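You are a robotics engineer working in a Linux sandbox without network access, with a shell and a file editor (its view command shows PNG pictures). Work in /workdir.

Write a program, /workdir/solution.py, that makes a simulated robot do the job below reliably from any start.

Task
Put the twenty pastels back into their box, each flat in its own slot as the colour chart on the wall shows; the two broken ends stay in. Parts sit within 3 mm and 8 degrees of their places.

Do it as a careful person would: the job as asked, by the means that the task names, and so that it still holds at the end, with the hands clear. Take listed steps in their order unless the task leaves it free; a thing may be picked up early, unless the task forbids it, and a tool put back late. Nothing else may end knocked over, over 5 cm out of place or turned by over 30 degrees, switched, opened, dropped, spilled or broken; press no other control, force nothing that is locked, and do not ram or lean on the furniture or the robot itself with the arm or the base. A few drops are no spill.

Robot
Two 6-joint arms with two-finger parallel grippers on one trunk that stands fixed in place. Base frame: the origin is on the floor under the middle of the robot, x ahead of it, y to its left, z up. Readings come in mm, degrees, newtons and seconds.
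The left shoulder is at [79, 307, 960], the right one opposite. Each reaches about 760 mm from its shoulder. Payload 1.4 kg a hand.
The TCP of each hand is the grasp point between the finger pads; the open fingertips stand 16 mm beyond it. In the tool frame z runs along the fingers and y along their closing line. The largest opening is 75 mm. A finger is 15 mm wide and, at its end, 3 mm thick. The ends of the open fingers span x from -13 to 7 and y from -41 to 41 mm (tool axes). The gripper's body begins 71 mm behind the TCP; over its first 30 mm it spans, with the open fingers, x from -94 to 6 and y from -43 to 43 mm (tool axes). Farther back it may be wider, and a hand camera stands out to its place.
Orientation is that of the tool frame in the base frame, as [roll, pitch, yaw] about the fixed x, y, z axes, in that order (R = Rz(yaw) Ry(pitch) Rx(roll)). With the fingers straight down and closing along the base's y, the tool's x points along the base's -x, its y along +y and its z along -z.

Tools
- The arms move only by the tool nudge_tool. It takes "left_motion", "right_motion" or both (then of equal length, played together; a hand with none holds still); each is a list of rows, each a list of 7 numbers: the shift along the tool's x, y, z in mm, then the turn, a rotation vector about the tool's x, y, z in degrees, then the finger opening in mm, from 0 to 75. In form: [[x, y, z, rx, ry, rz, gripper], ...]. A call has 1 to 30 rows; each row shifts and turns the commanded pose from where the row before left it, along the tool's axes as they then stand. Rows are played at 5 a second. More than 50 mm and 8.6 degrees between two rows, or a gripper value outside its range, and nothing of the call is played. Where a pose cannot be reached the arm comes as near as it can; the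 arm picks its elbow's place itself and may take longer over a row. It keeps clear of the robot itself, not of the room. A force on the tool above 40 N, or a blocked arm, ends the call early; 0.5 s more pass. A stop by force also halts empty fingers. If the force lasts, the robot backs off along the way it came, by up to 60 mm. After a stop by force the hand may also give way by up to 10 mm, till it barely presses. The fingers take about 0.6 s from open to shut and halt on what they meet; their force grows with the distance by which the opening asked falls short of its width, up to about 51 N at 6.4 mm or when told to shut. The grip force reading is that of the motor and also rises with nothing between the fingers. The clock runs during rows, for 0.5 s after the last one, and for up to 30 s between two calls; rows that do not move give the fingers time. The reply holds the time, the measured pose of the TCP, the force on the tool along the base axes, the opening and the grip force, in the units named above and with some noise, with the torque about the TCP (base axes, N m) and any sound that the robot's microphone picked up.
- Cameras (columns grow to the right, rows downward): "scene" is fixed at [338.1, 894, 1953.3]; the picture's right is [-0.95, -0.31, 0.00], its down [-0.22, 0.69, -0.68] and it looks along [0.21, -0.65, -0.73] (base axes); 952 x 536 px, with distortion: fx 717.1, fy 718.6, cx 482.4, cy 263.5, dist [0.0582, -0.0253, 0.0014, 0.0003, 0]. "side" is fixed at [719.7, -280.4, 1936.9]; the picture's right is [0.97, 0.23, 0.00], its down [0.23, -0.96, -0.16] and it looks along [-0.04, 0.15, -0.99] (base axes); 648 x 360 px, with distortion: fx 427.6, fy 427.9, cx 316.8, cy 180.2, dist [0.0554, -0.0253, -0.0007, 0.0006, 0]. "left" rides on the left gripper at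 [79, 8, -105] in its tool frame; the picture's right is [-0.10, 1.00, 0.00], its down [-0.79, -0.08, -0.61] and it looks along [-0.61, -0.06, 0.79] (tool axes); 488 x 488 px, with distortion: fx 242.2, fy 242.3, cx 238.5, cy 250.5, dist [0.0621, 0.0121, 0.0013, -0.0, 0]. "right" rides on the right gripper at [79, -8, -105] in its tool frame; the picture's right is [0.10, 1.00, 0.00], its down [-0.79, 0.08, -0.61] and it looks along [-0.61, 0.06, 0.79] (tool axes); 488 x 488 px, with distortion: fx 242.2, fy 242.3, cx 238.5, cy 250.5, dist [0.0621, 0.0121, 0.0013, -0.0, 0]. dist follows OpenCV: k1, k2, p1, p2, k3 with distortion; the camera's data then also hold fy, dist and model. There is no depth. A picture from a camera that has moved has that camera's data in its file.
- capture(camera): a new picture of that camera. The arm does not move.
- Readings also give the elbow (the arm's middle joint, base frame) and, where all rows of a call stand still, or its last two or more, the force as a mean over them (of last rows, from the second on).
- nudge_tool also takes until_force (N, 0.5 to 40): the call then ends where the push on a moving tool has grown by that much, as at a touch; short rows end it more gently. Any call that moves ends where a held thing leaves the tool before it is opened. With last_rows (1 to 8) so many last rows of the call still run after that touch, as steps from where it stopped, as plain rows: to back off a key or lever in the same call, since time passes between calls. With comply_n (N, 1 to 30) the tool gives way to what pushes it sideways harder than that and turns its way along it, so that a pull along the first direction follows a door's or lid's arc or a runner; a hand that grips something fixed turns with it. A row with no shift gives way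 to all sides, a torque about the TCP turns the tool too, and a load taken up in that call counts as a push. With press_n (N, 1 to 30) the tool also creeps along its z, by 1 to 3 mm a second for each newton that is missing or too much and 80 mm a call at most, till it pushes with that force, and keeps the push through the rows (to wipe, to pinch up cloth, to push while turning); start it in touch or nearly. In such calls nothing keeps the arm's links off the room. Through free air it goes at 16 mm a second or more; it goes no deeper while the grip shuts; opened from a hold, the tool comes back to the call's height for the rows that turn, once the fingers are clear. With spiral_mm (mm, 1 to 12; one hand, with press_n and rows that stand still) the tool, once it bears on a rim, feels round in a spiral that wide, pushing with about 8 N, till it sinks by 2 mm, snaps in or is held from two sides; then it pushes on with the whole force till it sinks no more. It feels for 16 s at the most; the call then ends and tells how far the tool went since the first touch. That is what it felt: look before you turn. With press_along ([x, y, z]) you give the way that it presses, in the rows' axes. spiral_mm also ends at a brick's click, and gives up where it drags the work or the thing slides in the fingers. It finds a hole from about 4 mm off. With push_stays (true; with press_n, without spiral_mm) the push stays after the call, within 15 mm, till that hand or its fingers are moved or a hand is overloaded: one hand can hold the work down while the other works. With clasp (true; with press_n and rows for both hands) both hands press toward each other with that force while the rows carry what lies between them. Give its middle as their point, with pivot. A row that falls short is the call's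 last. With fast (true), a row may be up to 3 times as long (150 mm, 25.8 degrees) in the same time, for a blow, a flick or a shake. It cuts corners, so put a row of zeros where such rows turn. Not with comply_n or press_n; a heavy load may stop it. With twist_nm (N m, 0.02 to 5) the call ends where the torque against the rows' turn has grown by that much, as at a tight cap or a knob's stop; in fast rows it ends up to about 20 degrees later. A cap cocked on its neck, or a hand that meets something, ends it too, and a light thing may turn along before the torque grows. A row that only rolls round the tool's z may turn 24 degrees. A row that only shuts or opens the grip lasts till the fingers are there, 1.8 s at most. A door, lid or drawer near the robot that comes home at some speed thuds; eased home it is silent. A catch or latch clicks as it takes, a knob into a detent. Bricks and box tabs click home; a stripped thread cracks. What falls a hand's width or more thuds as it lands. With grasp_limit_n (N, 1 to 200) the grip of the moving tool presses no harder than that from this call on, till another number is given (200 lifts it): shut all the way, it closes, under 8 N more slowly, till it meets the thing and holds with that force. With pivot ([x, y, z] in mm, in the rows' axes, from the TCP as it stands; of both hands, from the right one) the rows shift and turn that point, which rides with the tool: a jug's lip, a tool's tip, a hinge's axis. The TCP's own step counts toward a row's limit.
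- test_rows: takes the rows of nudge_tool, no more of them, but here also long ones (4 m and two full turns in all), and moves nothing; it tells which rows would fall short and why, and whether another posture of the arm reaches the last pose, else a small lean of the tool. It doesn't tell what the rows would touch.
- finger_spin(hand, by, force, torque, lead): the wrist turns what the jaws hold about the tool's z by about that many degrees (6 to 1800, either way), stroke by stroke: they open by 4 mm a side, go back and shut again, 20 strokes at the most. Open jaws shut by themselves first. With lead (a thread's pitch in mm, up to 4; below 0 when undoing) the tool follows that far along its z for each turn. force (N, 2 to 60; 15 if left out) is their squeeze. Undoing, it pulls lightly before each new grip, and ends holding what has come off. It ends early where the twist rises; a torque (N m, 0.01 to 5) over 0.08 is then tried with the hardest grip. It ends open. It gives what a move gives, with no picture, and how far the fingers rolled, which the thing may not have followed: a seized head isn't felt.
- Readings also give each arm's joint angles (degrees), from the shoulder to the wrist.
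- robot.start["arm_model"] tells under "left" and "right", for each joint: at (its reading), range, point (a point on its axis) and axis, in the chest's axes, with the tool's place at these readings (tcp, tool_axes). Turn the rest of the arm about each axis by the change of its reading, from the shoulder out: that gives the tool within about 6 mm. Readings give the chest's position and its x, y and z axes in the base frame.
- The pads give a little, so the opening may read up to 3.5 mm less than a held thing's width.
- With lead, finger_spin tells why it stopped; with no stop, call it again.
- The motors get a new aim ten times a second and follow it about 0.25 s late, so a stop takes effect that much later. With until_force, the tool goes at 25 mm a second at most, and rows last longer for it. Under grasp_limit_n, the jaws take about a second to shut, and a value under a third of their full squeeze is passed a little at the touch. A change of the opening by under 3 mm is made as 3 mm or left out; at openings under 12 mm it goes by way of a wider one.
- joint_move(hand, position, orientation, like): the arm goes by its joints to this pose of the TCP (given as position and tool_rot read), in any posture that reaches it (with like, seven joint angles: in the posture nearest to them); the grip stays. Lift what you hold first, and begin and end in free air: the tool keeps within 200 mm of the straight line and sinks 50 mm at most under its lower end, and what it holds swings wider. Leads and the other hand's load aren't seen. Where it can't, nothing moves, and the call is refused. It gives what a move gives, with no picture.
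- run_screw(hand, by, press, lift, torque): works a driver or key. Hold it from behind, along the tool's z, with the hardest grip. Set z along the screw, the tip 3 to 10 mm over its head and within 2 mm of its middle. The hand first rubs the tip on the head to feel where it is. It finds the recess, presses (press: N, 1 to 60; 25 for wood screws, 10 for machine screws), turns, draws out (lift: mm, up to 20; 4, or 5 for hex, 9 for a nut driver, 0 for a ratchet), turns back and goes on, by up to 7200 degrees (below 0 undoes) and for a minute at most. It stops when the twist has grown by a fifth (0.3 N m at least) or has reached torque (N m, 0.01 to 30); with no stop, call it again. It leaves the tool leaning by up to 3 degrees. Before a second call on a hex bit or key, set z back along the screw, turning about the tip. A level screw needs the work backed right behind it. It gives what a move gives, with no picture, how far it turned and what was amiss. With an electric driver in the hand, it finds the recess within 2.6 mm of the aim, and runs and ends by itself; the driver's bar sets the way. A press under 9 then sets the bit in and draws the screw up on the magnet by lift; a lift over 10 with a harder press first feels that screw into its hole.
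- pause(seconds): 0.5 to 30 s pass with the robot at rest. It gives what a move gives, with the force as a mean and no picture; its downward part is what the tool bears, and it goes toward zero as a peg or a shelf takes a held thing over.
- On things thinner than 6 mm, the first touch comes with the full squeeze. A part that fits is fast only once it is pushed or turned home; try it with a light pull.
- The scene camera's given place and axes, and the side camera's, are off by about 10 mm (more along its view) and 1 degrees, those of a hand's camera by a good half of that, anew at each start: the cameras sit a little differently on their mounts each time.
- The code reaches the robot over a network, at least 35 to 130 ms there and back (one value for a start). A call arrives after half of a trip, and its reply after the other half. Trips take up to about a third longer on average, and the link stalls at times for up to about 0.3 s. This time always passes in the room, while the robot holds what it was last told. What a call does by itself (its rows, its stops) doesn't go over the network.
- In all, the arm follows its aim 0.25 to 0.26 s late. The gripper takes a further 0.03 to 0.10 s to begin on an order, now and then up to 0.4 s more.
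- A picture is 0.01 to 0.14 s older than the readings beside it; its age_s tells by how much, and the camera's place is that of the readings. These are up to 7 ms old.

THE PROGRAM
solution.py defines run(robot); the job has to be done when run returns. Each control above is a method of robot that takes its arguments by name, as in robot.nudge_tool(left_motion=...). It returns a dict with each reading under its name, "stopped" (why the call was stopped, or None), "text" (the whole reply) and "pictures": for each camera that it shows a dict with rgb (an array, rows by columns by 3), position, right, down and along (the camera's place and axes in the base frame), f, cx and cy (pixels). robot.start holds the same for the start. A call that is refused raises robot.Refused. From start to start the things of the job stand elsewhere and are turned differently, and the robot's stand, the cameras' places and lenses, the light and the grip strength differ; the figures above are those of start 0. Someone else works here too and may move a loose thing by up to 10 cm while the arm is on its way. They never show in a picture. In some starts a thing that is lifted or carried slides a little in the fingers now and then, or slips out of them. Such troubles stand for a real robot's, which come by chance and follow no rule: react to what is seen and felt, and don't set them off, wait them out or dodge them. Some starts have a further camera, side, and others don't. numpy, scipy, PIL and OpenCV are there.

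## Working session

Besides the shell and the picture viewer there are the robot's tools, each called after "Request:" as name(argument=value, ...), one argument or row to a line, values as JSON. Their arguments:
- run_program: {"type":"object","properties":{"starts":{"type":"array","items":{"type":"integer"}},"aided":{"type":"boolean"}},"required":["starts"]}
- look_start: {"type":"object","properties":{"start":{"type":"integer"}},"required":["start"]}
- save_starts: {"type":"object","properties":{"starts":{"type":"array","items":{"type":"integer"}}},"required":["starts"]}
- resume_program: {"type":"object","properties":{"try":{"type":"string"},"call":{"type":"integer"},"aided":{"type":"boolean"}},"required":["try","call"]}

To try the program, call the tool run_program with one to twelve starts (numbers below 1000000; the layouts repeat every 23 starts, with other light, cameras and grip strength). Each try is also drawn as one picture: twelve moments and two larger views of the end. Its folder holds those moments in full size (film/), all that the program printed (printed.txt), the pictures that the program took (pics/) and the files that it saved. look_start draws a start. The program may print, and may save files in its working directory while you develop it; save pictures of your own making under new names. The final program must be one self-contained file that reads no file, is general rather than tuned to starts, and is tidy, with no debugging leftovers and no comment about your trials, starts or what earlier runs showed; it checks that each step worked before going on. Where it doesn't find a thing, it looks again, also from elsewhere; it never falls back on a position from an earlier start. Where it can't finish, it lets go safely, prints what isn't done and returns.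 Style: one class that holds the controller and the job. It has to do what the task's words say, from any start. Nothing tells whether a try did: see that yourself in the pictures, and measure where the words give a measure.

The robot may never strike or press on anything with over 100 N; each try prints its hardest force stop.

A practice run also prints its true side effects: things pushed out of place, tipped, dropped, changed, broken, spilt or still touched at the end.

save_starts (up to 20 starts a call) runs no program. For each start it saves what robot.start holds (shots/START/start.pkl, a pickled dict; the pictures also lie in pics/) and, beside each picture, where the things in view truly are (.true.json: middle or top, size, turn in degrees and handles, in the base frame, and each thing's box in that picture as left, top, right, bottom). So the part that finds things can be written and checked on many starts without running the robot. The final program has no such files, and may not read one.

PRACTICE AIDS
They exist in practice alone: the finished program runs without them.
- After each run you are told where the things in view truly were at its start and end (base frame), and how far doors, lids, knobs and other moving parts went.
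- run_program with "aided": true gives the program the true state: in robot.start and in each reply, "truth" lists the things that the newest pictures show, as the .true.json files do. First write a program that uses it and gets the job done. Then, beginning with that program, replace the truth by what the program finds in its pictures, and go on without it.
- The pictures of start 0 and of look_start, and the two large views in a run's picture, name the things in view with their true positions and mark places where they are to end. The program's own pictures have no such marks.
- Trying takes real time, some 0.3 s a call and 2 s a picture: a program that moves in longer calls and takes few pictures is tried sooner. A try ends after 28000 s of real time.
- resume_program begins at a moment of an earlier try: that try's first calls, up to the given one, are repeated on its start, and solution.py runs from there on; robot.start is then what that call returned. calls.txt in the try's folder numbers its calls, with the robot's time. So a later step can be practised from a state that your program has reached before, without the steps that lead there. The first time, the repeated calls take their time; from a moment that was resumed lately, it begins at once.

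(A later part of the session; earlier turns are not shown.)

```bash
cd /workdir; cat p3_pastel.py p4_box.py
```

```text
    # ------------------------------------------------------------------ seeing the pastels

    @staticmethod
    def log_tones(view):
        """Per pixel: log(red / green), log(green / blue) and log brightness."""
        level = np.log(cv2.GaussianBlur(view.rgb.astype(np.float32), (0, 0), 0.7) + 6)
        return np.dstack([level[..., 0] - level[..., 1], level[..., 1] - level[..., 2], level.mean(2)])

    def wood_tone(self, view):
        tones = self.log_tones(view)
        wood = (view.clear > 0) & (np.abs(tones[..., :2] - view.arm.wood) < (0.2, 0.35)).all(2)
        return np.median(tones[wood], 0) if wood.sum() > 2000 else np.r_[view.arm.wood, 4.6]

    def tones(self, view):
        """The picture's tones, relative to the wood's in this camera."""
        if view.tones is None:
            view.tones = np.float32(self.log_tones(view) - np.r_[view.arm.wood, self.wood_tone(view)[2]])
        return view.tones

    @staticmethod
    def corners(length, worn=False):
        """The corners of a pastel; a worn one tapers toward its +x."""
        squares = [(x, y, z) for x in (-length / 2, length / 2 - 16 * worn) for y in (-5, 5) for z in (-5, 5)]
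        rings = [(length / 2 - x, radius * np.cos(angle), radius * np.sin(angle))
                 for x, radius in ((8, 4.9), (3, 3.7), (0, 1.3)) for angle in np.arange(8) * np.pi / 4]
        return np.array(squares + rings * worn)

    def blobs(self, view, pastels, plane, half):
        """For each of these pastels, the rough poses of the patches of its hue and size on a square of that plane."""
        tones, clear, grid = self.plan_view(view, self.tones(view), plane, (half, half), 1)
        way = grid - view.pose[:3, 3]
        clear &= np.hypot(way[..., 0], way[..., 1]) < -1.7 * way[..., 2]
        for pastel in pastels:
            off = np.linalg.norm((tones[..., :2] - pastel.colour[:2]) @ HUE_SCALE, axis=2)
            alike = (clear & (off < 0.45 * np.linalg.norm(pastel.colour[:2] @ HUE_SCALE))
                     & (np.abs(tones[..., 2] - pastel.colour[2] + 0.25) < 0.85))
            _, parts, sizes, _ = cv2.connectedComponentsWithStats(
                cv2.morphologyEx(np.uint8(alike), cv2.MORPH_OPEN, np.ones((4, 4))))
            for label in np.nonzero((sizes[:, 4] > 5 * pastel.length) & (sizes[:, 4] < 32 * pastel.length))[0]:
                part = parts == label
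                points = grid[part][:, :2]
                spread, axes = np.linalg.eigh(np.cov(points.T))
                width, length = np.sqrt(12 * spread)
                if width < 28 and -14 < length - pastel.length < 20 and self.unlike(pastel, np.median(tones[part], 0)) < 6:
                    yield pastel, flat(*points.mean(0), np.degrees(np.arctan2(axes[1, 1], axes[0, 1])), plane[2, 3])

    @staticmethod
    def unlike(pastel, colour, length=None):
        """How far a colour and a length are from this pastel's, counted in their usual scatter."""
        off = (colour - pastel.colour) / ((0.03, 0.04, 0.25) + (0.08, 0.08, 0) * np.abs(pastel.colour))
        return np.linalg.norm(np.r_[off, 0 if length is None else (length - pastel.length) / 2.5])

    def top_colour(self, view, pose, length):
        points = [(x, y, SIDE / 2) for x in np.linspace(-1, 1, 15) * (length / 2 - 7) for y in (-1.5, 0, 1.5)]
        column, row = np.clip(np.round(self.pixels(view, apply(pose, points))), 0, len(view.clear) - 1).astype(int).T
        seen = view.clear[row, column] > 0
        return np.median(self.tones(view)[row[seen], column[seen]], 0) if seen.sum() > 10 else None

    def outline_depth(self, view, pose, shape, where):
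        """How many pixels these image points lie within the outline of a shape at this pose."""
        corners = self.pixels(view, apply(pose, shape))
        hull = corners[cv2.convexHull(corners.astype(np.float32), returnPoints=False)[:, 0]]
        sides = np.roll(hull, -1, 0) - hull
        normals = sides[:, ::-1] * (-1, 1) / (np.linalg.norm(sides, axis=1)[:, None] + 1e-9)
        return (where @ normals.T - (hull * normals).sum(1)).min(1)

    def fit_pastel(self, view, pose, length, colour, spread, length_spread, worn=False):
        """Fit a pastel's outline to the pixels of its hue; spread says how freely its pose may change, axis by axis."""
        spread = np.r_[spread, length_spread]
        free = spread > 0
        change = np.zeros(7)
        for reach in (10, 5):
            start, shape = pose @ twist(change[:6]), self.corners(length + change[6], worn)
            corners = self.pixels(view, apply(start, shape))
            low, high = np.clip([corners.min(0) - reach, corners.max(0) + reach], 0, len(view.clear)).astype(int)
            where = np.stack(np.meshgrid(np.arange(low[0], high[0]), np.arange(low[1], high[1])), -1).reshape(-1, 2)
            where = where[view.clear[where[:, 1], where[:, 0]] > 0]
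            depth = self.outline_depth(view, start, shape, where)
            where, depth = where[depth > -reach], depth[depth > -reach]
            if (depth > 0).sum() < 60 or (depth < -2).sum() < 60:
                return None
            hue = self.tones(view)[where[:, 1], where[:, 0], :2] @ HUE_SCALE
            ground = np.median(hue[depth < -2], 0)
            step = colour[:2] @ HUE_SCALE - ground
            share = (hue - ground) @ step / (step @ step + 1e-6)
            stray = np.abs((hue - ground) @ (step[1], -step[0])) / (step @ step + 1e-6)
            share = np.clip(2.2 * share - 0.45, 0, 1) * (stray < 0.6)

            def misfit(x):
                change[free] = x
                inside = self.outline_depth(view, pose @ twist(change[:6]), self.corners(length + change[6], worn), where)
                return 0.5 + 0.5 * np.tanh(inside / (0.2 * reach)) - share, x / spread[free]

            error = misfit(fit(misfit, change[free], 1.0, 4, 0.02))[0]
        return Record(pose=pose @ twist(change[:6]), length=length + change[6], change=change,
                      misfit=(error ** 2).sum() / (depth > 0).sum(), shown=(depth > 0).sum() / cv2.contourArea(cv2.convexHull(np.float32(corners))))

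    def sightings(self, view, pastels, ground):
        """Where things like these pastels lie in this view, on the table or, higher up, on the box."""
        found = []
        for pastel, pose in self.blobs(view, pastels, flat(*view.pose[:2, 3], 0, TABLE + ground + SIDE / 2), 300):
            colour = self.top_colour(view, pose, pastel.length)
            on_box = self.box is not None and self.box_distance(self.box, pose[:3, 3]) < 0
            if colour is None or on_box != (ground > 0) or any(apart(seen.pose, pose) < 8 for seen in found):
                continue
            seen = self.fit_pastel(view, pose, pastel.length, colour, (5, 5, 0, 0, 0, 8), 10)
            if seen and seen.misfit < (0.4 if on_box else 0.2):
                seen.colour = self.top_colour(view, seen.pose, seen.length)
                way = view.pose[:3, 3] - seen.pose[:3, 3]
                seen.weight = (way[2] / np.linalg.norm(way)) ** 4 * seen.shown ** 2
                if seen.colour is not None and seen.shown > 0.8:
                    found.append(seen)
        return found

    def identify(self, views):
        """Find the pastels on the table in the views and note their poses; one that isn't seen keeps the pose it has."""
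        pastels = [pastel for pastel in self.pastels if not pastel.entered]
        groups = []
        for seen in sorted((s for view in views for s in self.sightings(view, pastels, 0)), key=lambda s: -s.weight):
            group = next((g for g in groups if apart(g[0].pose, seen.pose) < 11), None)
            if group:
                group.append(seen)
            else:
                groups.append([seen])
        costs = np.outer([5 if pastel.pose is None else 2.5 for pastel in pastels], np.ones(len(groups) + len(pastels)))
        for k, group in enumerate(groups):
            colour, length = np.median([s.colour for s in group[:5]], 0), np.median([s.length for s in group[:5]])
            unlike = np.array([self.unlike(pastel, colour, length) - 1.5 * self.lies_at(pastel, group[0].pose)
                               for pastel in self.pastels])
            costs[:, k] = (3 * unlike - 2 * unlike.min() + 1 / len(group))[[pastel.index for pastel in pastels]]
        for i, k in zip(*linear_sum_assignment(costs)):
            if k < len(groups):
                pastels[i].pose = groups[k][0].pose

    def lies_at(self, pastel, pose):
        known = self.box @ flat(*pastel.slot, 90, 0) if pastel.home else pastel.pose
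        return known is not None and apart(known, pose) < 9 and abs(known[:2, 0] @ pose[:2, 0]) > 0.97

    def find_near(self, view, pastel):
        """The pastel's pose as seen from close by around where it was; None if it isn't there."""
        poses = [pose for _, pose in self.blobs(view, [pastel], flat(*pastel.pose[:2, 3], 0, pastel.pose[2, 3]), 70)]
        for pose in sorted(poses, key=lambda pose: apart(pose, pastel.pose)) + [pastel.pose]:
            colour = self.top_colour(view, pose, pastel.length)
            seen = colour is not None and self.fit_pastel(view, pose, pastel.length, colour, (5, 5, 0, 0, 0, 8), 3)
            if (not seen or seen.misfit > 0.2 or self.unlike(pastel, colour, seen.length) > 4
                    or any(self.lies_at(other, seen.pose) for other in self.pastels if other is not pastel)):
                continue
            if pastel.worn:
                fits = [self.fit_pastel(view, seen.pose @ flat(0, 0, yaw, 0) @ flat(2, 0, 0, 0), pastel.size - 1, colour,
                                        (5, 5, 0, 0, 0, 8), 0.3, True) for yaw in (0, 180)]
                seen = min(filter(None, fits), key=lambda found: found.misfit, default=seen)
            return seen.pose @ flat(0, 0, 180 * (seen.pose[:2, 0] @ pastel.pose[:2, 0] < 0), 0)
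        return None

    # ------------------------------------------------------------------ seeing the box and the table

    def table_map(self, views, height):
        """Tones of all views laid on one level plane, as a weighted mean, with each cell's place."""
        total, weights = 0, 1e-6
        for view in views:
            tones, clear, grid = self.plan_view(view, self.tones(view), flat(560, 0, 0, height), (400, 660), 4)
            way = view.pose[:3, 3] - grid
            weight = clear * (way[..., 2] / np.linalg.norm(way, axis=2)) ** 6
            total, weights = total + np.clip(tones, -2, 2) * weight[..., None], weights + weight
        return total / weights[..., None], weights > 1e-3, grid

    def spot_box(self, views):
        """The rough pose of the box: the darkest oblong of its size that hasn't the wood's hue."""
        tones, seen, grid = self.table_map(views, TABLE + FOAM)
        dark = np.float32(seen * np.where((tones[..., 2] < -0.7) & (tones[..., 1] < -0.3) & (tones[..., 1] > -1.4), 1, -1))
        wood = np.float32(seen & (np.abs(tones[..., :2]) < (0.2, 0.3)).all(2))
        cells = np.stack(np.meshgrid(*[np.arange(-160, 161, 4)] * 2, indexing='ij'), -1)
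        best = (-np.inf,)
        for yaw in range(-40, 41, 2):
            out = (np.abs(cells @ flat(0, 0, yaw)[:2, :2]) - BOX).max(2)
            score = (cv2.filter2D(dark, -1, np.float32(out < 0), borderType=cv2.BORDER_CONSTANT)
                     + cv2.filter2D(wood, -1, np.float32((out > 0) & (out < 24)), borderType=cv2.BORDER_CONSTANT))
            best = max(best, (score.max(), yaw, score.argmax()))
        return flat(*grid.reshape(-1, 3)[best[2], :2], best[1])

    def box_edges(self, eye):
        """Points of the box's outline and of the slots' edges that show from this place, each with its way to the light."""
        def oblong(middle, half, height, counts):
            return [(*(middle + half * (normal + part * np.eye(2)[1 - axis])), height, *normal, 0)
                    for axis in (0, 1) for normal in (np.eye(2)[axis], -np.eye(2)[axis])
                    for part in np.linspace(-1, 1, 2 * counts[axis] + 1)[1::2]]

        outline = oblong(0, BOX, RIM, (14, 22))
        empty = [edge for pastel in self.pastels if not pastel.home
                 for edge in oblong(pastel.slot, np.array([SLOT_WIDTH, pastel.slot_length]) / 2, FOAM, (4, 1))]
        filled = [edge for pastel in self.pastels if pastel.home and pastel.colour[2] > -0.4
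                  for edge in oblong(pastel.slot, np.array([SIDE, pastel.size]) / 2, FOAM, (3, 1))]
        points, normals = np.split(np.array(outline + empty + filled), 2, axis=1)
        outer, bright = np.arange(len(points)) < len(outline), np.arange(len(points)) >= len(outline + empty)
        facing = ((points - eye) * normals).sum(1)
        points[outer & (facing < 0), 2] = 0
        normals[bright] *= -1
        over_rim = points + (eye - points) * (RIM - FOAM) / (eye[2] - FOAM)
        shows = outer | ((bright | (facing > 0.15 * eye[2])) & (np.abs(over_rim[:, :2]) < BOX - 4).all(1))
        return points[shows], normals[shows], outer[shows]

    def edge_profiles(self, view, box, offsets):
        """For each edge point in sight, how steeply the picture brightens at these offsets from it."""
        eye = apply(inverse(box), view.pose[:3, 3])
        points, normals, outer = self.box_edges(eye)
        along = np.cross((0, 0, 1), normals)
        where = self.pixels(view, apply(box, points[:, None, None] + offsets[:, None, None] * normals[:, None, None]
                                        + np.linspace(-3, 3, 5)[:, None] * along[:, None, None]))[..., ::-1].T
        clear = map_coordinates(view.clear, where, order=0).min(0).T > 0
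        light = (view.rgb / np.float32(255)) ** GAMMA
        red, green, blue = (map_coordinates(light[..., k], where, order=1).mean(0).T for k in range(3))
        levels = red + (green + blue) * ~outer[:, None]
        slope = gaussian_filter1d(levels, 2.0, order=1)
        reddening = maximum_filter1d(gaussian_filter1d((red - blue) / (red + blue + 0.003), 2.0, order=1), 7)
        contrast = np.where(outer[:, None], 2 * reddening, slope / (gaussian_filter1d(levels, 4.0) + 0.003)) * clear
        way = points - eye
        weight = np.minimum(1, 170 * eye[2] / (way ** 2).sum(1)) * clear[:, len(offsets) // 2]
        push = np.c_[normals[:, :2], -(way * normals).sum(1) / way[:, 2]]
        lever = np.c_[push, np.radians(np.cross(points, push))]
        keep = weight > 0.25
        return [part[keep] for part in (slope, contrast, weight, lever, outer, points)]

    def all_profiles(self, views, box, offsets):
        return map(np.concatenate, zip(*[self.edge_profiles(view, box, offsets) for view in views]))

    def refine_box(self, views, box):
        """Fit the box's pose to the edges close by; with it comes the share of them that agree."""
        moved = np.zeros(6)
        for half in (3.5, 2.5, 1.5, 1.5):
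            offsets = np.arange(-half - 2, half + 2.1, EDGE_STEP)
            slope, contrast, weight, lever, outer, points = self.all_profiles(views, box, offsets)
            peak = 8 + slope[:, 8:-8].argmax(1)
            good = (peak > 8) & (peak < len(offsets) - 9) & (contrast[np.arange(len(peak)), peak] > np.where(outer, 0.06, 0.03))
            if good.sum() < 15 or outer.sum() < 8:
                return 0.0, box
            change = fit(lambda x: ((lever @ x - offsets[peak])[good] * weight[good], (moved + x) / BOX_SPREAD),
                         np.zeros(6), 0.1 + 0.15 * half, 4)
            box, moved = box @ twist(change), moved + change
        agree = np.where(outer, contrast[:, 8:-8].max(1) > 0.1 * weight, good & (np.abs(lever @ change - offsets[peak]) < 1))
        ends = outer & (np.abs(lever[:, 0]) > 0.5)
        shares = [(weight @ (agree & group) + 0.6) / (weight @ group + 1) for group in (~outer, outer & ~ends, ends)]
        self.dbg = Record(points=points, outer=outer, good=good, agree=agree, moved=moved, lever=lever, shares=shares)
        return np.mean(shares) * (min(shares) > 0.4), box

    def slide_box(self, views, box):
        """The pose within two centimetres of this one at which the box's edges show most strongly."""
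        offsets = np.arange(-31, 31.1, EDGE_STEP)
        _, contrast, weight, lever, outer, points = self.all_profiles(views, box, offsets)
        gain = maximum_filter1d(np.clip(contrast, 0, np.where(outer, 0.3, 0.1)[:, None]), 5) * weight[:, None]
        shifts, best = np.array(list(product(range(-21, 22), repeat=2))), (-1,)
        for yaw in np.linspace(-7, 7, 22):
            index = np.round((shifts @ lever[:, :2].T + yaw * lever[:, 5] - offsets[0]) / EDGE_STEP).astype(int)
            total = gain[np.arange(len(gain)), index.clip(0, len(offsets) - 1)].sum(1)
            best = max(best, (total.max(), *shifts[total.argmax()], yaw))
        return box @ flat(*best[1:], 0)

    def fit_box(self, views, box):
        """The box's pose from its edges, looked for around the given one; None where they don't fit."""
        fits = [self.refine_box(views, flattened(box))]
        if fits[0][0] < 0.85:
            fits.append(self.refine_box(views, self.slide_box(views, flattened(box))))
        share, box = max(fits, key=lambda found: found[0])
        self.share = share
        return box if share > 0.7 else None

    def find_edge(self, view, pose, points, way, first, last):
        """How far from these points of a thing, along that way, the picture's colour changes most steeply."""
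        offsets = np.arange(first - 1, last + 1.05, 0.1)
        where = self.pixels(view, apply(pose, np.array(points) + offsets[:, None, None] * way))[..., ::-1].T
        light = (view.rgb / np.float32(255)) ** GAMMA
        profiles = [map_coordinates(light[..., k], where, order=1).mean(0) for k in range(3)]
        return offsets[10 + np.linalg.norm(gaussian_filter1d(profiles, 5, order=1), axis=0)[10:-10].argmax()]

    def centre_hold(self, view):
        """Bring up to date how far off the hand's middle the fingers hold a pastel, going by its two upper edges."""
        arm, held = view.arm, view.arm.held
        places = np.sign(held.pose[0, 0]) * (held.pastel.size / 2 - np.linspace(5, 12, 12))
        right, left = [self.find_edge(view, view.tip @ held.pose, [(x, y, SIDE / 2) for x in places], (0, 1, 0), -2.5, 2.5)
                       for y in (-SIDE / 2, SIDE / 2)]
        if abs(left - right) < 0.55 and not held.pastel.worn:
            arm.offsets.append(held.pose[1, 3] + held.pose[1, 1] * (left + right) / 2)
        held.pose[1, 3] = np.median(arm.offsets[-9:] or [0])

    def slot_state(self, view, pastel):
        """What a slanting view from the front shows of a pastel in its slot, going by where its far edge appears."""
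        outward = np.sign(pastel.slot[1]) * pastel.size * (0.7 if pastel.worn else 1)
        inner, outer = [self.find_edge(view, self.box, [(*pastel.slot + (0, part * outward), FOAM) for part in parts],
                                       (1, 0, 0), 2.5, 13) for parts in (np.linspace(-0.25, -0.1, 9), np.linspace(0.2, 0.35, 9))]
        colour = self.top_colour(view, raised(self.on_slot(pastel), -SIDE / 2), pastel.length)
        self.dbg = inner, outer, colour, None if colour is None else self.unlike(pastel, colour)
        if max(abs(inner - SIDE / 2), abs(outer - SIDE / 2)) > 1.1:
            return 'raised' if inner > outer + 1.2 else 'askew'
        return 'flat' if colour is not None and self.unlike(pastel, colour) < 6 else 'empty'
```

```bash
cd /workdir; cat p7_act.py p8_job.py
```

```text
    # ------------------------------------------------------------------ handling the pastels

    def approach(self, pastel, grasp):
        """Bring the open fingers over the pastel, and its pose up to date from there."""
        arm = grasp.arm
        self.use(arm)
        for _ in range(3):
            expected, pastel.last = pastel.pose, pastel.pose[:3, 3]
            self.travel(arm, raised(self.grasp_pose(expected, grasp), 30), self.grasp_opening(pastel, grasp)[0])
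            view = self.look(arm)
            if height_of(expected) > SIDE:
                before = self.box
                self.track_box(view)
                pastel.pose = self.box @ inverse(before) @ expected
            seen = self.find_near(view, pastel)
            if seen is not None or height_of(expected) < SIDE:
                pastel.pose = seen
            if pastel.pose is None or self.grasp_ease(pastel.pose, grasp) < -2.2:
                break
            if apart(pastel.pose, expected) < 12 and pastel.pose[:2, 0] @ expected[:2, 0] > 0.97:
                return
        raise Mishap(f'the {pastel.name} pastel is not where it was')

    def pick(self, pastel, grasp):
        arm = grasp.arm
        pastel.fumbles += 1
        self.approach(pastel, grasp)
        origin, pastel.pose = pastel.pose, None
        goal, opening, on_table = self.grasp_pose(origin, grasp), arm.opening, height_of(origin) < SIDE
        if not on_table:
            tips = apply(inverse(self.box) @ goal, [(0, side * (opening / 2 + 4), 0) for side in (-1, 1)])[:, :2]
            goal[:3, 3] -= self.box[:3, :2] @ (tips - tips.clip(2 - BOX, BOX - 2)).sum(0).clip(-4, 4)
            pastel.entered = apart(origin, self.on_slot(pastel)) < 20
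        for attempt in range(6):
            self.settle(arm, raised(goal, 0 if on_table else -2), on_table)
            miss = arm.tip[:3, 3] - goal[:3, 3]
            self.say('settle', miss, arm.lag)
            if ((abs(miss[2]) < 1.1 + 0.2 * attempt if on_table else miss[2] < 0.3 + 0.8 * attempt)
                    and np.hypot(*miss[:2]) < 3.5 + 0.5 * attempt):
                break
            self.rise(arm, height_of(goal) + 24)
        else:
            raise Mishap(f'the fingers do not get down beside the {pastel.name} pastel')
        if not self.grip(arm, pastel.size + 1 if grasp.turn % 180 else SIDE if on_table else DIAGONAL):
            self.fingers(arm, opening)
            self.rise(arm, CARRY)
            pastel.misses.append(origin)
            raise Mishap(f'the fingers have missed the {pastel.name} pastel')
        level = inverse(self.grasp_pose(origin, Record(turn=grasp.turn, lean=grasp.lean, roll=0))) @ origin
        middle = apply(inverse(arm.tip), origin[:3, 3]) * (1, 0, 1)
        arm.held = Record(pastel=pastel, grasp=grasp, origin=origin, pose=frame(level[:3, :3], middle))
        self.rise(arm, height_of(goal) + 36)
        self.check_hold(arm)
        pastel.entered, pastel.fumbles = False, 0

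    def grip(self, arm, widest):
        """Shut the fingers gently on something that is this wide at the most; tells whether they hold it."""
        opening = widest - SQUEEZE
        for attempt in range(5):
            if attempt:
                self.fingers(arm, min(arm.width + 5, 75))
            self.fingers(arm, opening)
            self.say('grip', opening, arm.width, arm.grip)
            holds = arm.grip > 5 and arm.width - opening > 1.8
            if holds and (arm.grip < GENTLE or attempt > 1) or not holds and attempt and opening == SIDE - SQUEEZE:
                break
            if not holds:
                opening = max(arm.width - 2.6, SIDE - SQUEEZE)
        return holds and self.holds(arm)

    @staticmethod
    def holds(arm):
        return arm.grip > 3 and 0.7 < arm.width - arm.opening < 4.5

    def check_hold(self, arm):
        if not self.holds(arm):
            arm.lost = arm.tip[:3, 3]
            raise Mishap(f'the {arm.held.pastel.name} pastel is not properly in the fingers')

    def lay(self, arm, pose):
        pastel, tip = arm.held.pastel, pose @ inverse(arm.held.pose)
        self.travel(arm, raised(tip, 25))
        self.settle(arm, raised(tip, -1), False)
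        laid = arm.tip @ arm.held.pose
        self.say('lay', height_of(laid) - 5)
        self.fingers(arm, min(arm.width + 16, 75))
        arm.held, pastel.pose = None, flat(*laid[:2, 3], yaw_of(laid), TABLE + SIDE / 2)
        self.rise(arm, 40)

    def ferry(self, pastel):
        """Move a pastel to a spot that is out of the box's way, and from where it can be put in."""
        grasp, spot = self.plan_ferrying(pastel)
        self.say('FERRY', pastel.name, grasp.arm.hand, grasp.turn, grasp.lean, grasp.roll, pastel.pose[:3, 3], spot[:2, 3])
        self.pick(pastel, grasp)
        grasp.arm.held.origin = spot
        self.lay(grasp.arm, spot)

    def hover(self, arm, place):
        """Bring the hand to this pose over the box, and the box's pose up to date from there; gives the picture."""
        for _ in range(3):
            self.settle(arm, self.box @ place)
            view = self.look(arm)
            self.track_box(view)
            if apart(arm.tip, self.box @ place) < 8:
                break
        return view

    def dip(self, arm, entry, shift):
        """Lower the held pastel's outer end onto its slot; gives how far off that end is seen to be."""
        hold = arm.held.pose @ flat(0, 0, arm.held.grasp.turn, 0)
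        self.settle(arm, self.box @ frame(position=shift) @ entry.pose @ inverse(hold), False)
        self.check_hold(arm)
        self.rep(arm, entry, 'read')
        view = self.look(arm)
        self.track_box(view)
        self.centre_hold(view)
        self.rep(arm, entry, 'dip')
        hold = arm.held.pose @ flat(0, 0, arm.held.grasp.turn, 0)
        return apply(inverse(self.box) @ arm.tip @ hold @ inverse(entry.pose), entry.point) - entry.point

    def enter(self, arm):
        """Get the outer end of the held pastel into its slot, and let go of it there."""
        held, pastel = arm.held, arm.held.pastel
        entry = self.find_entry(self.box, pastel, arm, held.grasp.lean, -3)
        if entry is None:
            raise Mishap(f'the slot of the {pastel.name} pastel is out of reach')
        self.say('INSERT', pastel.name, arm.hand, held.grasp.lean, entry.merit)
        over = raised(entry.pose @ inverse(held.pose @ flat(0, 0, held.grasp.turn, 0)), 16)
        self.travel(arm, self.box @ raised(over, 20))
        self.centre_hold(self.hover(arm, over))
        shift, presses = np.array([0, 0, -4.0]), 0
        for attempt in range(14):
            off = self.dip(arm, entry, shift)
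            if abs(off[0]) < 0.5 + 0.02 * attempt and abs(off[1]) < (1.2 if pastel.worn else 3) and off[2] < -1.5 + 0.1 * attempt:
                self.push(arm, [raised(arm.tip, part * min(-9 - off[2], -2)) for part in (0.3, 0.6, 1)], 3)
                self.rep(arm, entry, 'press')
                if apply(inverse(self.box) @ arm.tip, held.pose[:3, 3])[2] < FOAM + 3.1 - 0.6 * presses:
                    self.fingers(arm, 16)
                    arm.held, pastel.entered, pastel.misses = None, True, []
                    return self.rise(arm, FOAM + 30)
                presses += 1
            shift[:2] -= (0.5 if attempt < 3 else 0.3) * off[:2].clip(-2, 2)
            self.rise(arm, over[2, 3])
            if presses == 2:
                break
        raise Mishap(f'the {pastel.name} pastel does not go into its slot')

    def on_slot(self, pastel):
        return self.box @ flat(*pastel.slot, 90, FOAM + SIDE / 2)

    def shove(self, arm, pastel, lean, beyond):
        """Push the pastel's raised end along until it drops, by opening the fingers behind it."""
        self.settle(arm, self.box @ raised(self.slot_pose(pastel, -BEHIND, lean), 3), False)
        place = apply(inverse(self.box), arm.tip[:3, 3])
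        gap = (pastel.slot[1] - place[1]) * np.sign(pastel.slot[1]) - pastel.slot_length / 2
        self.say('   shove from', place[0] - pastel.slot[0], gap, place[2] - FOAM, arm.hand, lean, self.true(pastel))
        reach = 2 * (gap + beyond - 3)
        self.fingers(arm, reach / 2, reach, 0)

    def pat(self, arm, pastel, lean, force):
        """Press the pastel down near its inner end; tells whether it feels level with the foam."""
        place = self.box @ self.slot_pose(pastel, 11, lean)
        self.push(arm, [raised(arm.tip, 10), raised(arm.tip, 20), raised(place, 23)])
        self.settle(arm, raised(place, -5), False)
        height = apply(inverse(self.box) @ arm.tip, FINGER[0, :4])[:, 2].min()
        if force and height > FOAM + 1.6:
            self.push(arm, [raised(arm.tip, -3), raised(arm.tip, -6)], force)
            height = apply(inverse(self.box) @ arm.tip, FINGER[0, :4])[:, 2].min()
        self.say('PAT', pastel.name, height, force, self.true(pastel, True))
        self.rise(arm, FOAM + 30)
        return height < FOAM + 1.6

    def seat(self, pastel):
        """Get a pastel that has entered its slot to lie flat in it; failing that, note where it is to be picked up."""
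        arm, lean = self.find_shover(pastel)
        over, level = raised(self.slot_pose(pastel, -BEHIND, lean), 25), pastel.worn
        self.use(arm)
        self.travel(arm, self.box @ raised(over, 20), 0)
        for attempt in range(4):
            state = self.slot_state(self.hover(arm, over), pastel)
            self.say('STATE', pastel.name, state, *self.dbg, self.true(pastel))
            if state == 'flat' and level:
                pastel.home = True
                return
            if state == 'empty' or attempt == 3 or state == 'askew' and attempt:
                break
            if state != 'flat':
                self.shove(arm, pastel, lean, 2 + attempt)
            level = self.pat(arm, pastel, lean, 3 * attempt)
            self.push(arm, [self.box @ raised(over, 18)])
        pastel.entered, pastel.last = False, self.on_slot(pastel)[:3, 3]
        pastel.pose = None if state == 'empty' else self.on_slot(pastel)
        raise Mishap(f'the {pastel.name} pastel does not lie flat in its slot')

    def search(self, pastel):
        """Look for a pastel around where it last was, on the box, and then all over the table."""
        views = []
        places = [self.box[:3, 3]] if pastel.last is None else [pastel.last, self.box[:3, 3]]
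        for yaw, place in product((0, 70, -70), places):
            views.append(self.watch(place, yaw))
            self.identify(views)
            if pastel.pose is not None:
                return
        found = [seen for view in views for seen in self.sightings(view, [pastel], FOAM)
                 if self.unlike(pastel, seen.colour, seen.length) < 4 and all(apart(seen.pose, miss) > 10 for miss in pastel.misses)]
        if found:
            pastel.pose = min(found, key=lambda seen: self.unlike(pastel, seen.colour, seen.length) + 10 * seen.misfit).pose
            return
        for arm in self.arms:
            self.identify(self.sweep(arm))
            if pastel.pose is not None:
                return
        raise Mishap(f'the {pastel.name} pastel is nowhere to be seen')

    # ------------------------------------------------------------------ handling the box

    def track_box(self, view):
        """Bring the box's pose up to date from a close picture."""
        box = self.fit_box([view], self.box)
        if box is None:
            self.box_lost = True
            raise Mishap('the box is not where it was')
        self.say('box', apply(inverse(self.box), box[:3, 3])[:2], height_of(box), yaw_of(box) - yaw_of(self.box), self.share, 'drift', apply(inverse(self.work), box[:3, 3])[:2], yaw_of(box) - yaw_of(self.work))
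        self.box = box

    def find_box(self):
        views = []
        for yaw in (0, 60, -60):
            views.append(self.watch(self.box[:3, 3], yaw))
            box = self.fit_box(views, self.box)
            box = self.fit_box(views, self.spot_box(views)) if box is None else box
            if box is not None:
                self.box, self.box_lost = flattened(box), False
                return
        raise Mishap('the box is nowhere to be seen')

    def stroke(self, start, goal, along, height, least_lean):
        """The arm, and its poses from first to last, for leading the box by both fingertips at this place of it."""
        def tip(box, lean):
            return box @ tool_pose((along, 0, height + 6 * np.sin(np.radians(lean))), 0, lean)

        options = []
        for arm in self.arms:
            leans = [next((lean for lean in range(least_lean, 47, 2) if self.ease(arm, tip(box, lean)) > 0), None)
                     for box in (start, goal)]
            if None not in leans:
                options.append((sum(leans) - 0.01 * arm.side * start[1, 3], arm, leans))
        if not options:
            raise Mishap('the box is out of reach')
        _, arm, leans = min(options, key=lambda option: option[0])
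        change = inverse(start) @ goal
        return arm, [tip(start @ frame(turn(part * turn_of(change[:3, :3])), part * change[:3, 3]), np.interp(part, (0, 1), leans))
                     for part in np.linspace(0, 1, int(apart(start, goal) / 11) + 2)]

    def pull_box(self):
        """Draw the box near, with a fingertip in each slot of its front row."""
        arm, tips = self.stroke(self.box, self.work @ flat(-8, 0, 0, 0), self.pastels[9].slot[0] + 5, FOAM - 5, 30)
        self.use(arm)
        self.travel(arm, raised(tips[0], 30), 64)
        self.settle(arm, raised(tips[0], -5), False)
        self.push(arm, [raised(tip, -7) for tip in tips])
        self.say('pulled', arm.hand, arm.tip[:3, 3] - tips[-1][:3, 3])
        self.fingers(arm, 64)
        self.rise(arm, CARRY)
        self.box = self.work
        self.find_box()

    def push_box(self):
        """Slide the box back to where it stood, with both fingertips on its front wall."""
        arm, tips = self.stroke(self.box @ flat(-12, 0, 0, 0), self.home, -BOX[0] - 5, 8, 14)
        self.use(arm)
        self.travel(arm, raised(tips[0], 30), 70)
        self.settle(arm, tips[0])
        self.push(arm, tips)
        self.say('pushed', arm.hand, arm.tip[:3, 3] - tips[-1][:3, 3])
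        self.push(arm, [tips[-1] @ frame(position=(0, 0, -back)) for back in (10, 25)])
        self.rise(arm, CARRY)
        self.box = self.home
        self.find_box()

    # ------------------------------------------------------------------ the job

    def attempt(self, step, *arguments):
        """Do a step; after a mishap, get the hands empty."""
        try:
            step(*arguments)
        except (Mishap, self.robot.Refused) as mishap:
            self.say('MISHAP', str(mishap))
            for arm in self.arms:
                self.empty(arm)

    def empty(self, arm):
        """Lay down what the hand still holds, or note where it was lost."""
        for _ in range(3):
            if arm.held is None:
                return
            if arm.grip < 3:
                arm.held.pastel.last = arm.lost
                break
            try:
                self.lay(arm, arm.held.origin)
            except (Mishap, self.robot.Refused):
                continue
        arm.held = None
        self.fingers(arm, 40)

    def take_stock(self):
        views = self.survey()
        self.identify(views)
        rough = self.spot_box(views)
        self.box = self.fit_box(views, rough)
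        if self.box is None:
            self.box = rough
            self.find_box()
        self.home = self.box = flattened(self.box)
        self.map_table(views)
        self.plan_work()
        self.say('missing', [p.name for p in self.pastels if p.pose is None], self.home[:2, 3], self.work[:2, 3])

    def in_lane(self, pastel):
        return pastel.pose is None or min(self.box_distance(box, apply(pastel.pose, self.corners(pastel.size))).min()
                                          for box in self.lane()) < 14

    def clear(self, pastel):
        pastel.tries += 1
        if pastel.pose is None:
            self.search(pastel)
        if self.in_lane(pastel):
            self.ferry(pastel)

    def fetch_box(self):
        """Clear the way, and draw the box to where the hands reach all of its slots."""
        for _ in range(4):
            while blocking := [pastel for pastel in self.pastels if pastel.tries < 4 and self.in_lane(pastel)]:
                self.attempt(self.clear, min(blocking, key=lambda pastel: (pastel.tries, self.crowding(pastel))))
            self.identify([self.watch((self.box[:3, 3] + self.work[:3, 3]) / 2)])
            self.find_box()
            if not any(pastel.tries < 4 and self.in_lane(pastel) for pastel in self.pastels):
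                self.mark()
                self.attempt(self.pull_box)
            self.say('box off', apply(inverse(self.work), self.box[:3, 3]), yaw_of(self.box) - yaw_of(self.work))
            if apart(self.box, self.work) < 25:
                return

    def crowding(self, pastel):
        """How awkward it is to take this pastel next: for its neighbours, or for a change of hands."""
        if pastel.pose is None:
            return 0
        room = self.loose_room(apply(pastel.pose, [(0, -15, 0), (0, 15, 0)]), pastel, [self.box]).min()
        return max(8 - room, 0) - 0.004 * self.busy.side * pastel.pose[1, 3]

    def advance(self, loose):
        """Put the handiest of these pastels into its slot, or at least bring it nearer to that."""
        drift = apply(inverse(self.work), self.box[:3, 3])[1]
        loose.sort(key=lambda pastel: 5 * pastel.tries + self.crowding(pastel) + 0.15 * drift * np.sign(pastel.slot[1])
                   - 12 * (pastel.pose is None)
                   - 99 * (pastel.entered or pastel.pose is not None and height_of(pastel.pose) > SIDE))
        pastel = loose[0]
        pastel.tries += 1
        if self.box_lost:
            self.find_box()
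        if not pastel.entered:
            if pastel.pose is None:
                self.search(pastel)
            grasp = self.plan_placing(pastel)
            if grasp is None:
                return self.ferry(pastel)
            self.pick(pastel, grasp)
            self.enter(grasp.arm)
        self.seat(pastel)

    def fill_box(self):
        for pastel in self.pastels:
            pastel.tries = 0
        while loose := [pastel for pastel in self.pastels if not pastel.home and pastel.tries < 10]:
            self.mark()
            self.attempt(self.advance, loose)

    def return_box(self):
        for _ in range(4):
            self.find_box()
            self.say('box from home', apply(inverse(self.home), self.box[:3, 3]), yaw_of(self.box) - yaw_of(self.home))
            if apart(self.box, self.home) < 25:
                return
            self.mark()
            self.attempt(self.push_box)

    def withdraw(self):
        for arm in self.arms:
            self.empty(arm)
            self.travel(arm, self.around(arm, *REST), 75)

    def run(self):
        for step in (self.take_stock, self.fetch_box, self.fill_box, self.return_box, self.withdraw):
            if self.home is not None or step in (self.take_stock, self.withdraw):
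                try:
                    step()
                except (Mishap, self.robot.Refused) as mishap:
                    print('Broke off a step:', mishap)
        left = [pastel.name for pastel in self.pastels if not pastel.home]
        print('Not in their slots: ' + ', '.join(left) if left else 'All twenty pastels are in their slots.')
        if self.home is not None and apart(self.box, self.home) > 40:
            print('The box is not back in its place.')
```

```bash
cd /workdir; cat p6_plan.py harness.py mk.py x4.py; cat t70.py
```

```text
    # ------------------------------------------------------------------ planning

    def map_table(self, views):
        """Note for each place how far it is from the table's edge and from the things that are not of the job."""
        tones, seen, self.grid = self.table_map(views, TABLE)
        free = seen & (np.abs(tones[..., :2]) < (0.25, 0.38)).all(2)
        free |= self.box_distance(self.box, self.grid) < 12
        for pastel in self.pastels:
            if pastel.pose is not None:
                free |= self.pastel_distance(pastel, self.grid) < 10
        free = cv2.morphologyEx(np.uint8(free), cv2.MORPH_CLOSE, np.ones((4, 4)))
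        self.room = 4 * (distance_transform_edt(free) - distance_transform_edt(1 - free))

    def table_room(self, points):
        return map_coordinates(self.room, ((points[..., :2] - self.grid[0, 0, :2]) / 4).T, order=1).T

    @staticmethod
    def box_distance(box, points):
        return (np.abs(apply(inverse(box), points)[..., :2]) - BOX).max(-1)

    @staticmethod
    def pastel_distance(pastel, points):
        local = apply(inverse(pastel.pose), points)
        return np.hypot(np.maximum(np.abs(local[..., 0]) - pastel.length / 2 + 3, 0), local[..., 1]) - SIDE / 2

    def loose_room(self, points, pastel, boxes):
        """How far points are from the other pastels on the table and from the box at these poses."""
        return np.min([self.box_distance(box, points) for box in boxes]
                      + [self.pastel_distance(other, points) for other in self.pastels
                         if other is not pastel and other.pose is not None and not other.home], 0)

    @staticmethod
    def grasp_pose(pose, grasp):
        height = TABLE + (BITE if height_of(pose) < SIDE else FOAM)
        height += 6 * abs(np.sin(np.radians(grasp.lean)))
        return tool_pose((*pose[:2, 3], height), yaw_of(pose) + grasp.turn, grasp.lean, grasp.roll)

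    def grasp_ease(self, pose, grasp):
        tip = self.grasp_pose(pose, grasp)
        ease = self.ease(grasp.arm, raised(tip, 25))
        return ease if ease < 0 else min(ease, self.ease(grasp.arm, tip))

    def grasp_opening(self, pastel, grasp):
        """The opening that leaves the fingers most room around the pastel, and that room."""
        tip = self.grasp_pose(pastel.pose, grasp)
        width = pastel.length + 3 if grasp.turn % 180 else SIDE
        if height_of(pastel.pose) > SIDE:
            return width + 11, -5.0 * bool(grasp.turn % 180)
        options = []
        for play in (10, 8, 6, 4):
            points = apply(tip, [(x, side * (width / 2 + play + 4), 0) for x in (-12, 0, 10) for side in (-1, 1)])
            options.append((min(play, self.loose_room(points, pastel, [self.box]).min()), min(width + 2 * play, 75)))
        return max(options)[::-1]

    @staticmethod
    def make_entry(pastel, yaw):
        """The pose in the box in which a pastel's outer end, tilted down, is about to enter its slot."""
        outward = np.sign(pastel.slot[1])
        back = (pastel.slot_length - pastel.size) / 2 if pastel.worn else BACK
        point = np.r_[pastel.slot + (0, outward * (pastel.slot_length / 2 - back)), FOAM]
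        return Record(point=point, pose=frame(turn((-outward * DROP / pastel.size, 0, 0)), point)
                      @ flat(0, -outward * pastel.size / 2, yaw, SIDE / 2))

    def find_entry(self, box, pastel, arm, lean, least=0):
        """How this arm can best bring the pastel into its slot, holding it with that lean; None if it can't."""
        centre = flat(0, 0, 0, TABLE + SIDE / 2)
        hold = inverse(self.grasp_pose(centre, Record(turn=0, lean=lean, roll=0))) @ centre
        entries = [self.make_entry(pastel, yaw) for yaw in (90, -90)]
        for entry in entries:
            entry.merit = min(8, *(self.ease(arm, raised(box @ entry.pose @ inverse(hold), rise)) for rise in (16, -10)))
        return max((entry for entry in entries if entry.merit > least), key=lambda entry: entry.merit, default=None)

    @staticmethod
    def slot_pose(pastel, along, lean):
        """The pose in the box of shut fingers that stand on the foam in line with a slot, this far out from its inner end."""
        x, y = pastel.slot + (min(lean / 5, 3), np.sign(pastel.slot[1]) * (along - pastel.slot_length / 2))
        return tool_pose((x, y, FOAM + 6.5 * np.sin(np.radians(lean))), 0, lean)

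    def find_shover(self, pastel):
        """The arm, and its lean, that best reaches the foam around this pastel's slot."""
        options = []
        for arm, lean in product(self.arms, range(15, 42, 5)):
            ease = min(self.ease(arm, self.box @ raised(self.slot_pose(pastel, along, lean), rise))
                       for along, rise in product((-BEHIND, 11), (25, -6)))
            options.append((100 * min(ease, 0) + min(ease, 5) - 0.5 * lean + 6 * (arm is self.busy), arm, lean))
        return max(options, key=lambda option: option[0])[1:]

    def placers(self, box, pastel):
        """For each arm that reaches the pastel's slot, the grasp with the least lean that does."""
        leans = [next((lean for lean in LEANS if self.find_entry(box, pastel, arm, lean)), None) for arm in self.arms]
        return [Record(arm=arm, turn=0, lean=lean, roll=0) for arm, lean in zip(self.arms, leans) if lean is not None]

    def plan_work(self):
        """Choose where the box has to be drawn for the arms to reach all of its slots."""
        outline = np.array([(x * BOX[0], y * BOX[1], 0) for x in np.linspace(-1, 1, 9) for y in (-1, 1)])
        options = []
        for slant in (0, -0.09, 0.09, -0.18, 0.18):
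            poses = []
            for distance in range(0, 400, 8):
                pose = self.home @ flat(-distance, slant * distance, 0, 0)
                room = self.table_room(apply(pose, outline if slant else outline[:2] * (1, 0.6, 1)))
                if distance > 30 and room.min() < 1:
                    break
                poses.append((distance, pose))
            for distance, pose in poses[::-4][:3]:
                self.work = pose
                lean = max(min((abs(grasp.lean) for grasp in self.placers(pose, self.pastels[k])), default=90) for k in (0, 10))
                options.append((lean + 50 * abs(slant) + 0.02 * distance, pose))
        self.work = min(options, key=lambda option: option[0])[1]

    def lane(self):
        """Poses of the box on its way to where it is filled."""
        return [frame(self.work[:3, :3], place) for place in np.linspace(self.box[:3, 3], self.work[:3, 3], 12)]

    def plan_placing(self, pastel):
        """A grasp by which the pastel can go straight into its slot, or None."""
        options = []
        for lean in LEANS if height_of(pastel.pose) < SIDE else ():
            for arm, turn in product(self.arms, (0, 180)):
                grasp = Record(arm=arm, turn=turn, lean=lean, roll=0)
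                ease = self.grasp_ease(pastel.pose, grasp)
                entry = (ease > 2 * pastel.fumbles and self.grasp_opening(pastel, grasp)[1] > 1
                         and self.find_entry(self.box, pastel, arm, lean))
                if entry:
                    options.append((min(ease, 6) + entry.merit - 0.4 * abs(lean) + (arm is self.busy), grasp))
        return max(options, key=lambda option: option[0], default=(0, None))[1]

    def find_spot(self, pastel, grasp, placer):
        """A free pose on the table where the one grasp can lay the pastel and the other take it, or None."""
        places = self.grid[::4, ::4].reshape(-1, 3)
        far = np.max([np.hypot(*(places - arm.point[0])[:, :2].T) for arm in (grasp.arm, placer.arm)], 0)
        usable = (self.table_room(places) > 25) & (far < 620)
        places, far, boxes, spots = places[usable], far[usable], self.lane(), []
        for yaw in range(0, 180, 30):
            points = places[:, None] + apply(flat(0, 0, yaw, 0), [(x, 0, 0) for x in (-25, -12, 0, 12, 25)])
            room = np.minimum(self.loose_room(points, pastel, boxes), self.table_room(points) - 10).min(1)
            cost = np.abs(far - 400) + 0.2 * np.hypot(*(places - self.work[:3, 3])[:, :2].T) - 12 * np.minimum(room, 32)
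            spots += [(cost[k], flat(*places[k, :2], yaw, TABLE + SIDE / 2)) for k in np.nonzero(room > 22)[0]]
        level = Record(arm=grasp.arm, turn=grasp.turn, lean=grasp.lean, roll=0)
        for _, spot in sorted(spots, key=lambda option: option[0])[:300]:
            poses = (spot, spot @ flat(0, 0, 180, 0))
            if any(self.grasp_ease(pose, placer) > 3 for pose in poses):
                for pose in poses:
                    if self.grasp_ease(pose, level) > 2:
                        return pose
        return None

    def plan_ferrying(self, pastel):
        """A grasp, and a free spot where it can lay the pastel, if possible for an arm that reaches its slot."""
        grasps = []
        for arm, turn, lean, roll in product(self.arms, (0, 180, 90, 270), (0, 14, 26, 38, -14, -26), (0, 10, -10)):
            grasp = Record(arm=arm, turn=turn, lean=lean, roll=roll)
            ease = self.grasp_ease(pastel.pose, grasp)
            if ease > 0:
                room = self.grasp_opening(pastel, grasp)[1]
                grasps.append((abs(lean) + 1.5 * abs(roll) + 20 * bool(turn % 180) - 8 * min(room, 5)
                               - (2 + 3 * pastel.fumbles) * min(ease, 6), grasp))
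        placers = self.placers(self.lane()[-1], pastel)
        options = [(cost + 0.7 * abs(placer.lean) + 6 * (placer.arm is not grasp.arm), grasp, placer)
                   for cost, grasp in sorted(grasps, key=lambda option: option[0])[:5] for placer in placers]
        options += [(cost + 100, grasp, Record(arm=grasp.arm, turn=0, lean=0, roll=0)) for cost, grasp in grasps]
        for _, grasp, placer in sorted(options, key=lambda option: option[0])[:14]:
            spot = self.find_spot(pastel, grasp, placer)
            if spot is not None:
                return grasp, spot
        raise Mishap(f'there is no way to fetch the {pastel.name} pastel')


import pickle, time, traceback
np.set_printoptions(suppress=True, linewidth=220, formatter={'float': lambda x: f'{x:.2f}'})
LIMIT=1500
class Limit(Exception): pass
class Spy:
    def __init__(s, robot): s.r=robot; s.start=robot.start; s.Refused=robot.Refused; s.log=[]; s.n=0; s.last=robot.start
    def __getattr__(s, name):
        def call(**k):
            if len(s.log)>=LIMIT: raise Limit()
            r=getattr(s.r,name)(**k); s.n+=1
            s.log.append((s.n,name,k,{a:b for a,b in r.items() if a not in('pictures','text') and (a!='truth' or name=='capture')}))
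            s.truth=r.get('truth')
            if r.get('heard'): print(f'[{s.n} 0s] HEARD',r['heard'])
            if 'time_s' in r and name!='capture': s.last=r
            return r
        return call
class Dev(PastelJob):
    views=[]; marks={}
    def look(s, arm):
        v=PastelJob.look(s,arm); v.n=s.robot.n; v.truth=s.robot.log[-1][3].get('truth'); v.box=getattr(s,'box',None); v.homes=[p.home for p in s.pastels]; v.held=arm.held and (arm.held.pastel.index,arm.held.pose.copy()); v.width=arm.width
        for u in s.views[-40:-30]: u.tones=None
        s.views.append(v); return v
    def say(s,*a): print(f'[{s.robot.n} {s.robot.last.get("time_s",0):.0f}s]',*[f'{x:.2f}' if isinstance(x,float) else x for x in a])
    def rep(s,arm,entry,what):
        hold=arm.held.pose@flat(0,0,arm.held.grasp.turn,0); P=inverse(s.box)@arm.tip@hold; off=apply(P@inverse(entry.pose),entry.point)-entry.point
        s.say('  ',what,'off',off,'mid',P[2,3],'rot',np.degrees(turn_of(P[:3,:3]@entry.pose[:3,:3].T)),'w',arm.width,arm.grip,'b',arm.held.pose[1,3],s.true(arm.held.pastel,what=='press'))
    def true(s,pastel,fresh=False):
        if 'truth' not in s.robot.start: return ''
        T=s.robot.truth; return ''.join(f"T z={t['centre'][2]:.0f} tilt={t['tilt']} foot={t['foot_top_z'][0]-760:.0f}" for t in T or [] if t['name']==pastel.name+' pastel')
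    def state(s): return {k:v for k,v in s.__dict__.items() if k not in('robot','dbg')}
    def mark(s): s.marks[s.robot.n]=pickle.dumps(s.state())
    def dump(s):
        for v in s.views: v.tones=None
        pickle.dump(dict(views=s.views,log=s.robot.log,state=s.state(),marks=s.marks),open('dev.pkl','wb'))
def run(robot):
    if RESUME: j=Dev.__new__(Dev); j.robot=Spy(robot)
    else: j=Dev(Spy(robot))
    try:
        if RESUME:
            import base64,zlib; j.robot.n=RESUME[0]; j.__dict__.update(pickle.loads(zlib.decompress(base64.b64decode(RESUME[1]))))
        experiment(j)
    except Limit: print('call limit')
    except Exception: traceback.print_exc(file=__import__('sys').stdout)
    finally: j.dump(); print('\n'.join(['.'*150]*14))
import sys,pickle,base64,zlib
from dev import source
s=source()+open('harness.py').read()+open(sys.argv[1]).read()
R=None
if len(sys.argv)>2:
    n=int(sys.argv[3]); R=(n,base64.b64encode(zlib.compress(pickle.load(open(sys.argv[2]+'/dev.pkl','rb'))['marks'][n])).decode())
s+=f'\nRESUME={R!r}\n'; compile(s,'s','exec'); open('solution.py','w').write(s)

def experiment(j): j.run()
import re,sys,glob
for d in sorted(glob.glob('runs/%s*'%sys.argv[1])):
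    if not glob.glob(d+'/printed.txt'): continue
    L=open(d+'/printed.txt').read().split('\n'); print('==',d)
    cur=''; g=''; rows=[]
    for l in L:
        m=re.match(r'\[(\d+) \d+s\] +(.*)',l)
        if not m:
            if l.strip('. '): rows.append((1,cur)); cur=''; rows.append((1,l[:170]))
            continue
        n,t=m.groups()
        T=re.search(r'T z=(-?\d+) tilt=(\S+)',t); T=f'{int(T[1])-760}/{float(T[2]):.0f}' if T else '?'
        if t.startswith('grip'): a=t.split(); g+=f' g{float(a[3]):.0f}' if a[1]=='6.70' else f' G{float(a[1]):.1f}:{a[2]}/{float(a[3]):.0f}'
        elif t.startswith('INSERT'):
            rows.append((0,cur)); a=t.split(); cur=f'{n:>4} {" ".join(a[1:-3])[:9]:9} {a[-3][0]}{a[-2]:>3}{g}'; g=''
        elif t.startswith('dip') : 
            o=re.search(r'off \[(.*?)\]',t)[1].split(); last=f' d({float(o[0]):.1f},{float(o[1]):.1f},{float(o[2]):.1f}) {T}'; cur+='.'
        elif t.startswith('press'):
            mid=re.search(r'mid (\S+)',t)[1]; cur+=last+f' P{float(mid):.1f} {T}'
        elif t.startswith('shove from'): cur+=' S'
        elif t.startswith('STATE'):
            a=re.search(r'(flat|raised|askew|empty) (\S+) (\S+)',t); cur+=f' |{a[1][0].upper()}{float(a[2]):.1f},{float(a[3]):.1f} {T}'
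        elif t.startswith('PAT'):
            h=re.search(r'(\d+\.\d+) \d',t)[1]; cur+=f' pat{float(h):.1f}'
        elif t.startswith(('MISHAP','HEARD','box from','pushed','box off')): rows.append((1,cur)); cur=''; rows.append((1,f'{n:>4} {g} {t[:120]}')); g=''
        elif t.startswith('FERRY'): g=''
    rows.append((0,cur))
    for k,(f,r) in enumerate(rows):
        good=re.fullmatch(r'[^|G]*\|R[^|]* S pat\S+ \|F\S+ (11/0|\?)',r) and r.count('P')==1
        if r and (len(sys.argv)<3 or not good): print(r)
    print('calls',n,'inserts',sum('INSERT' in l for l in L))
```

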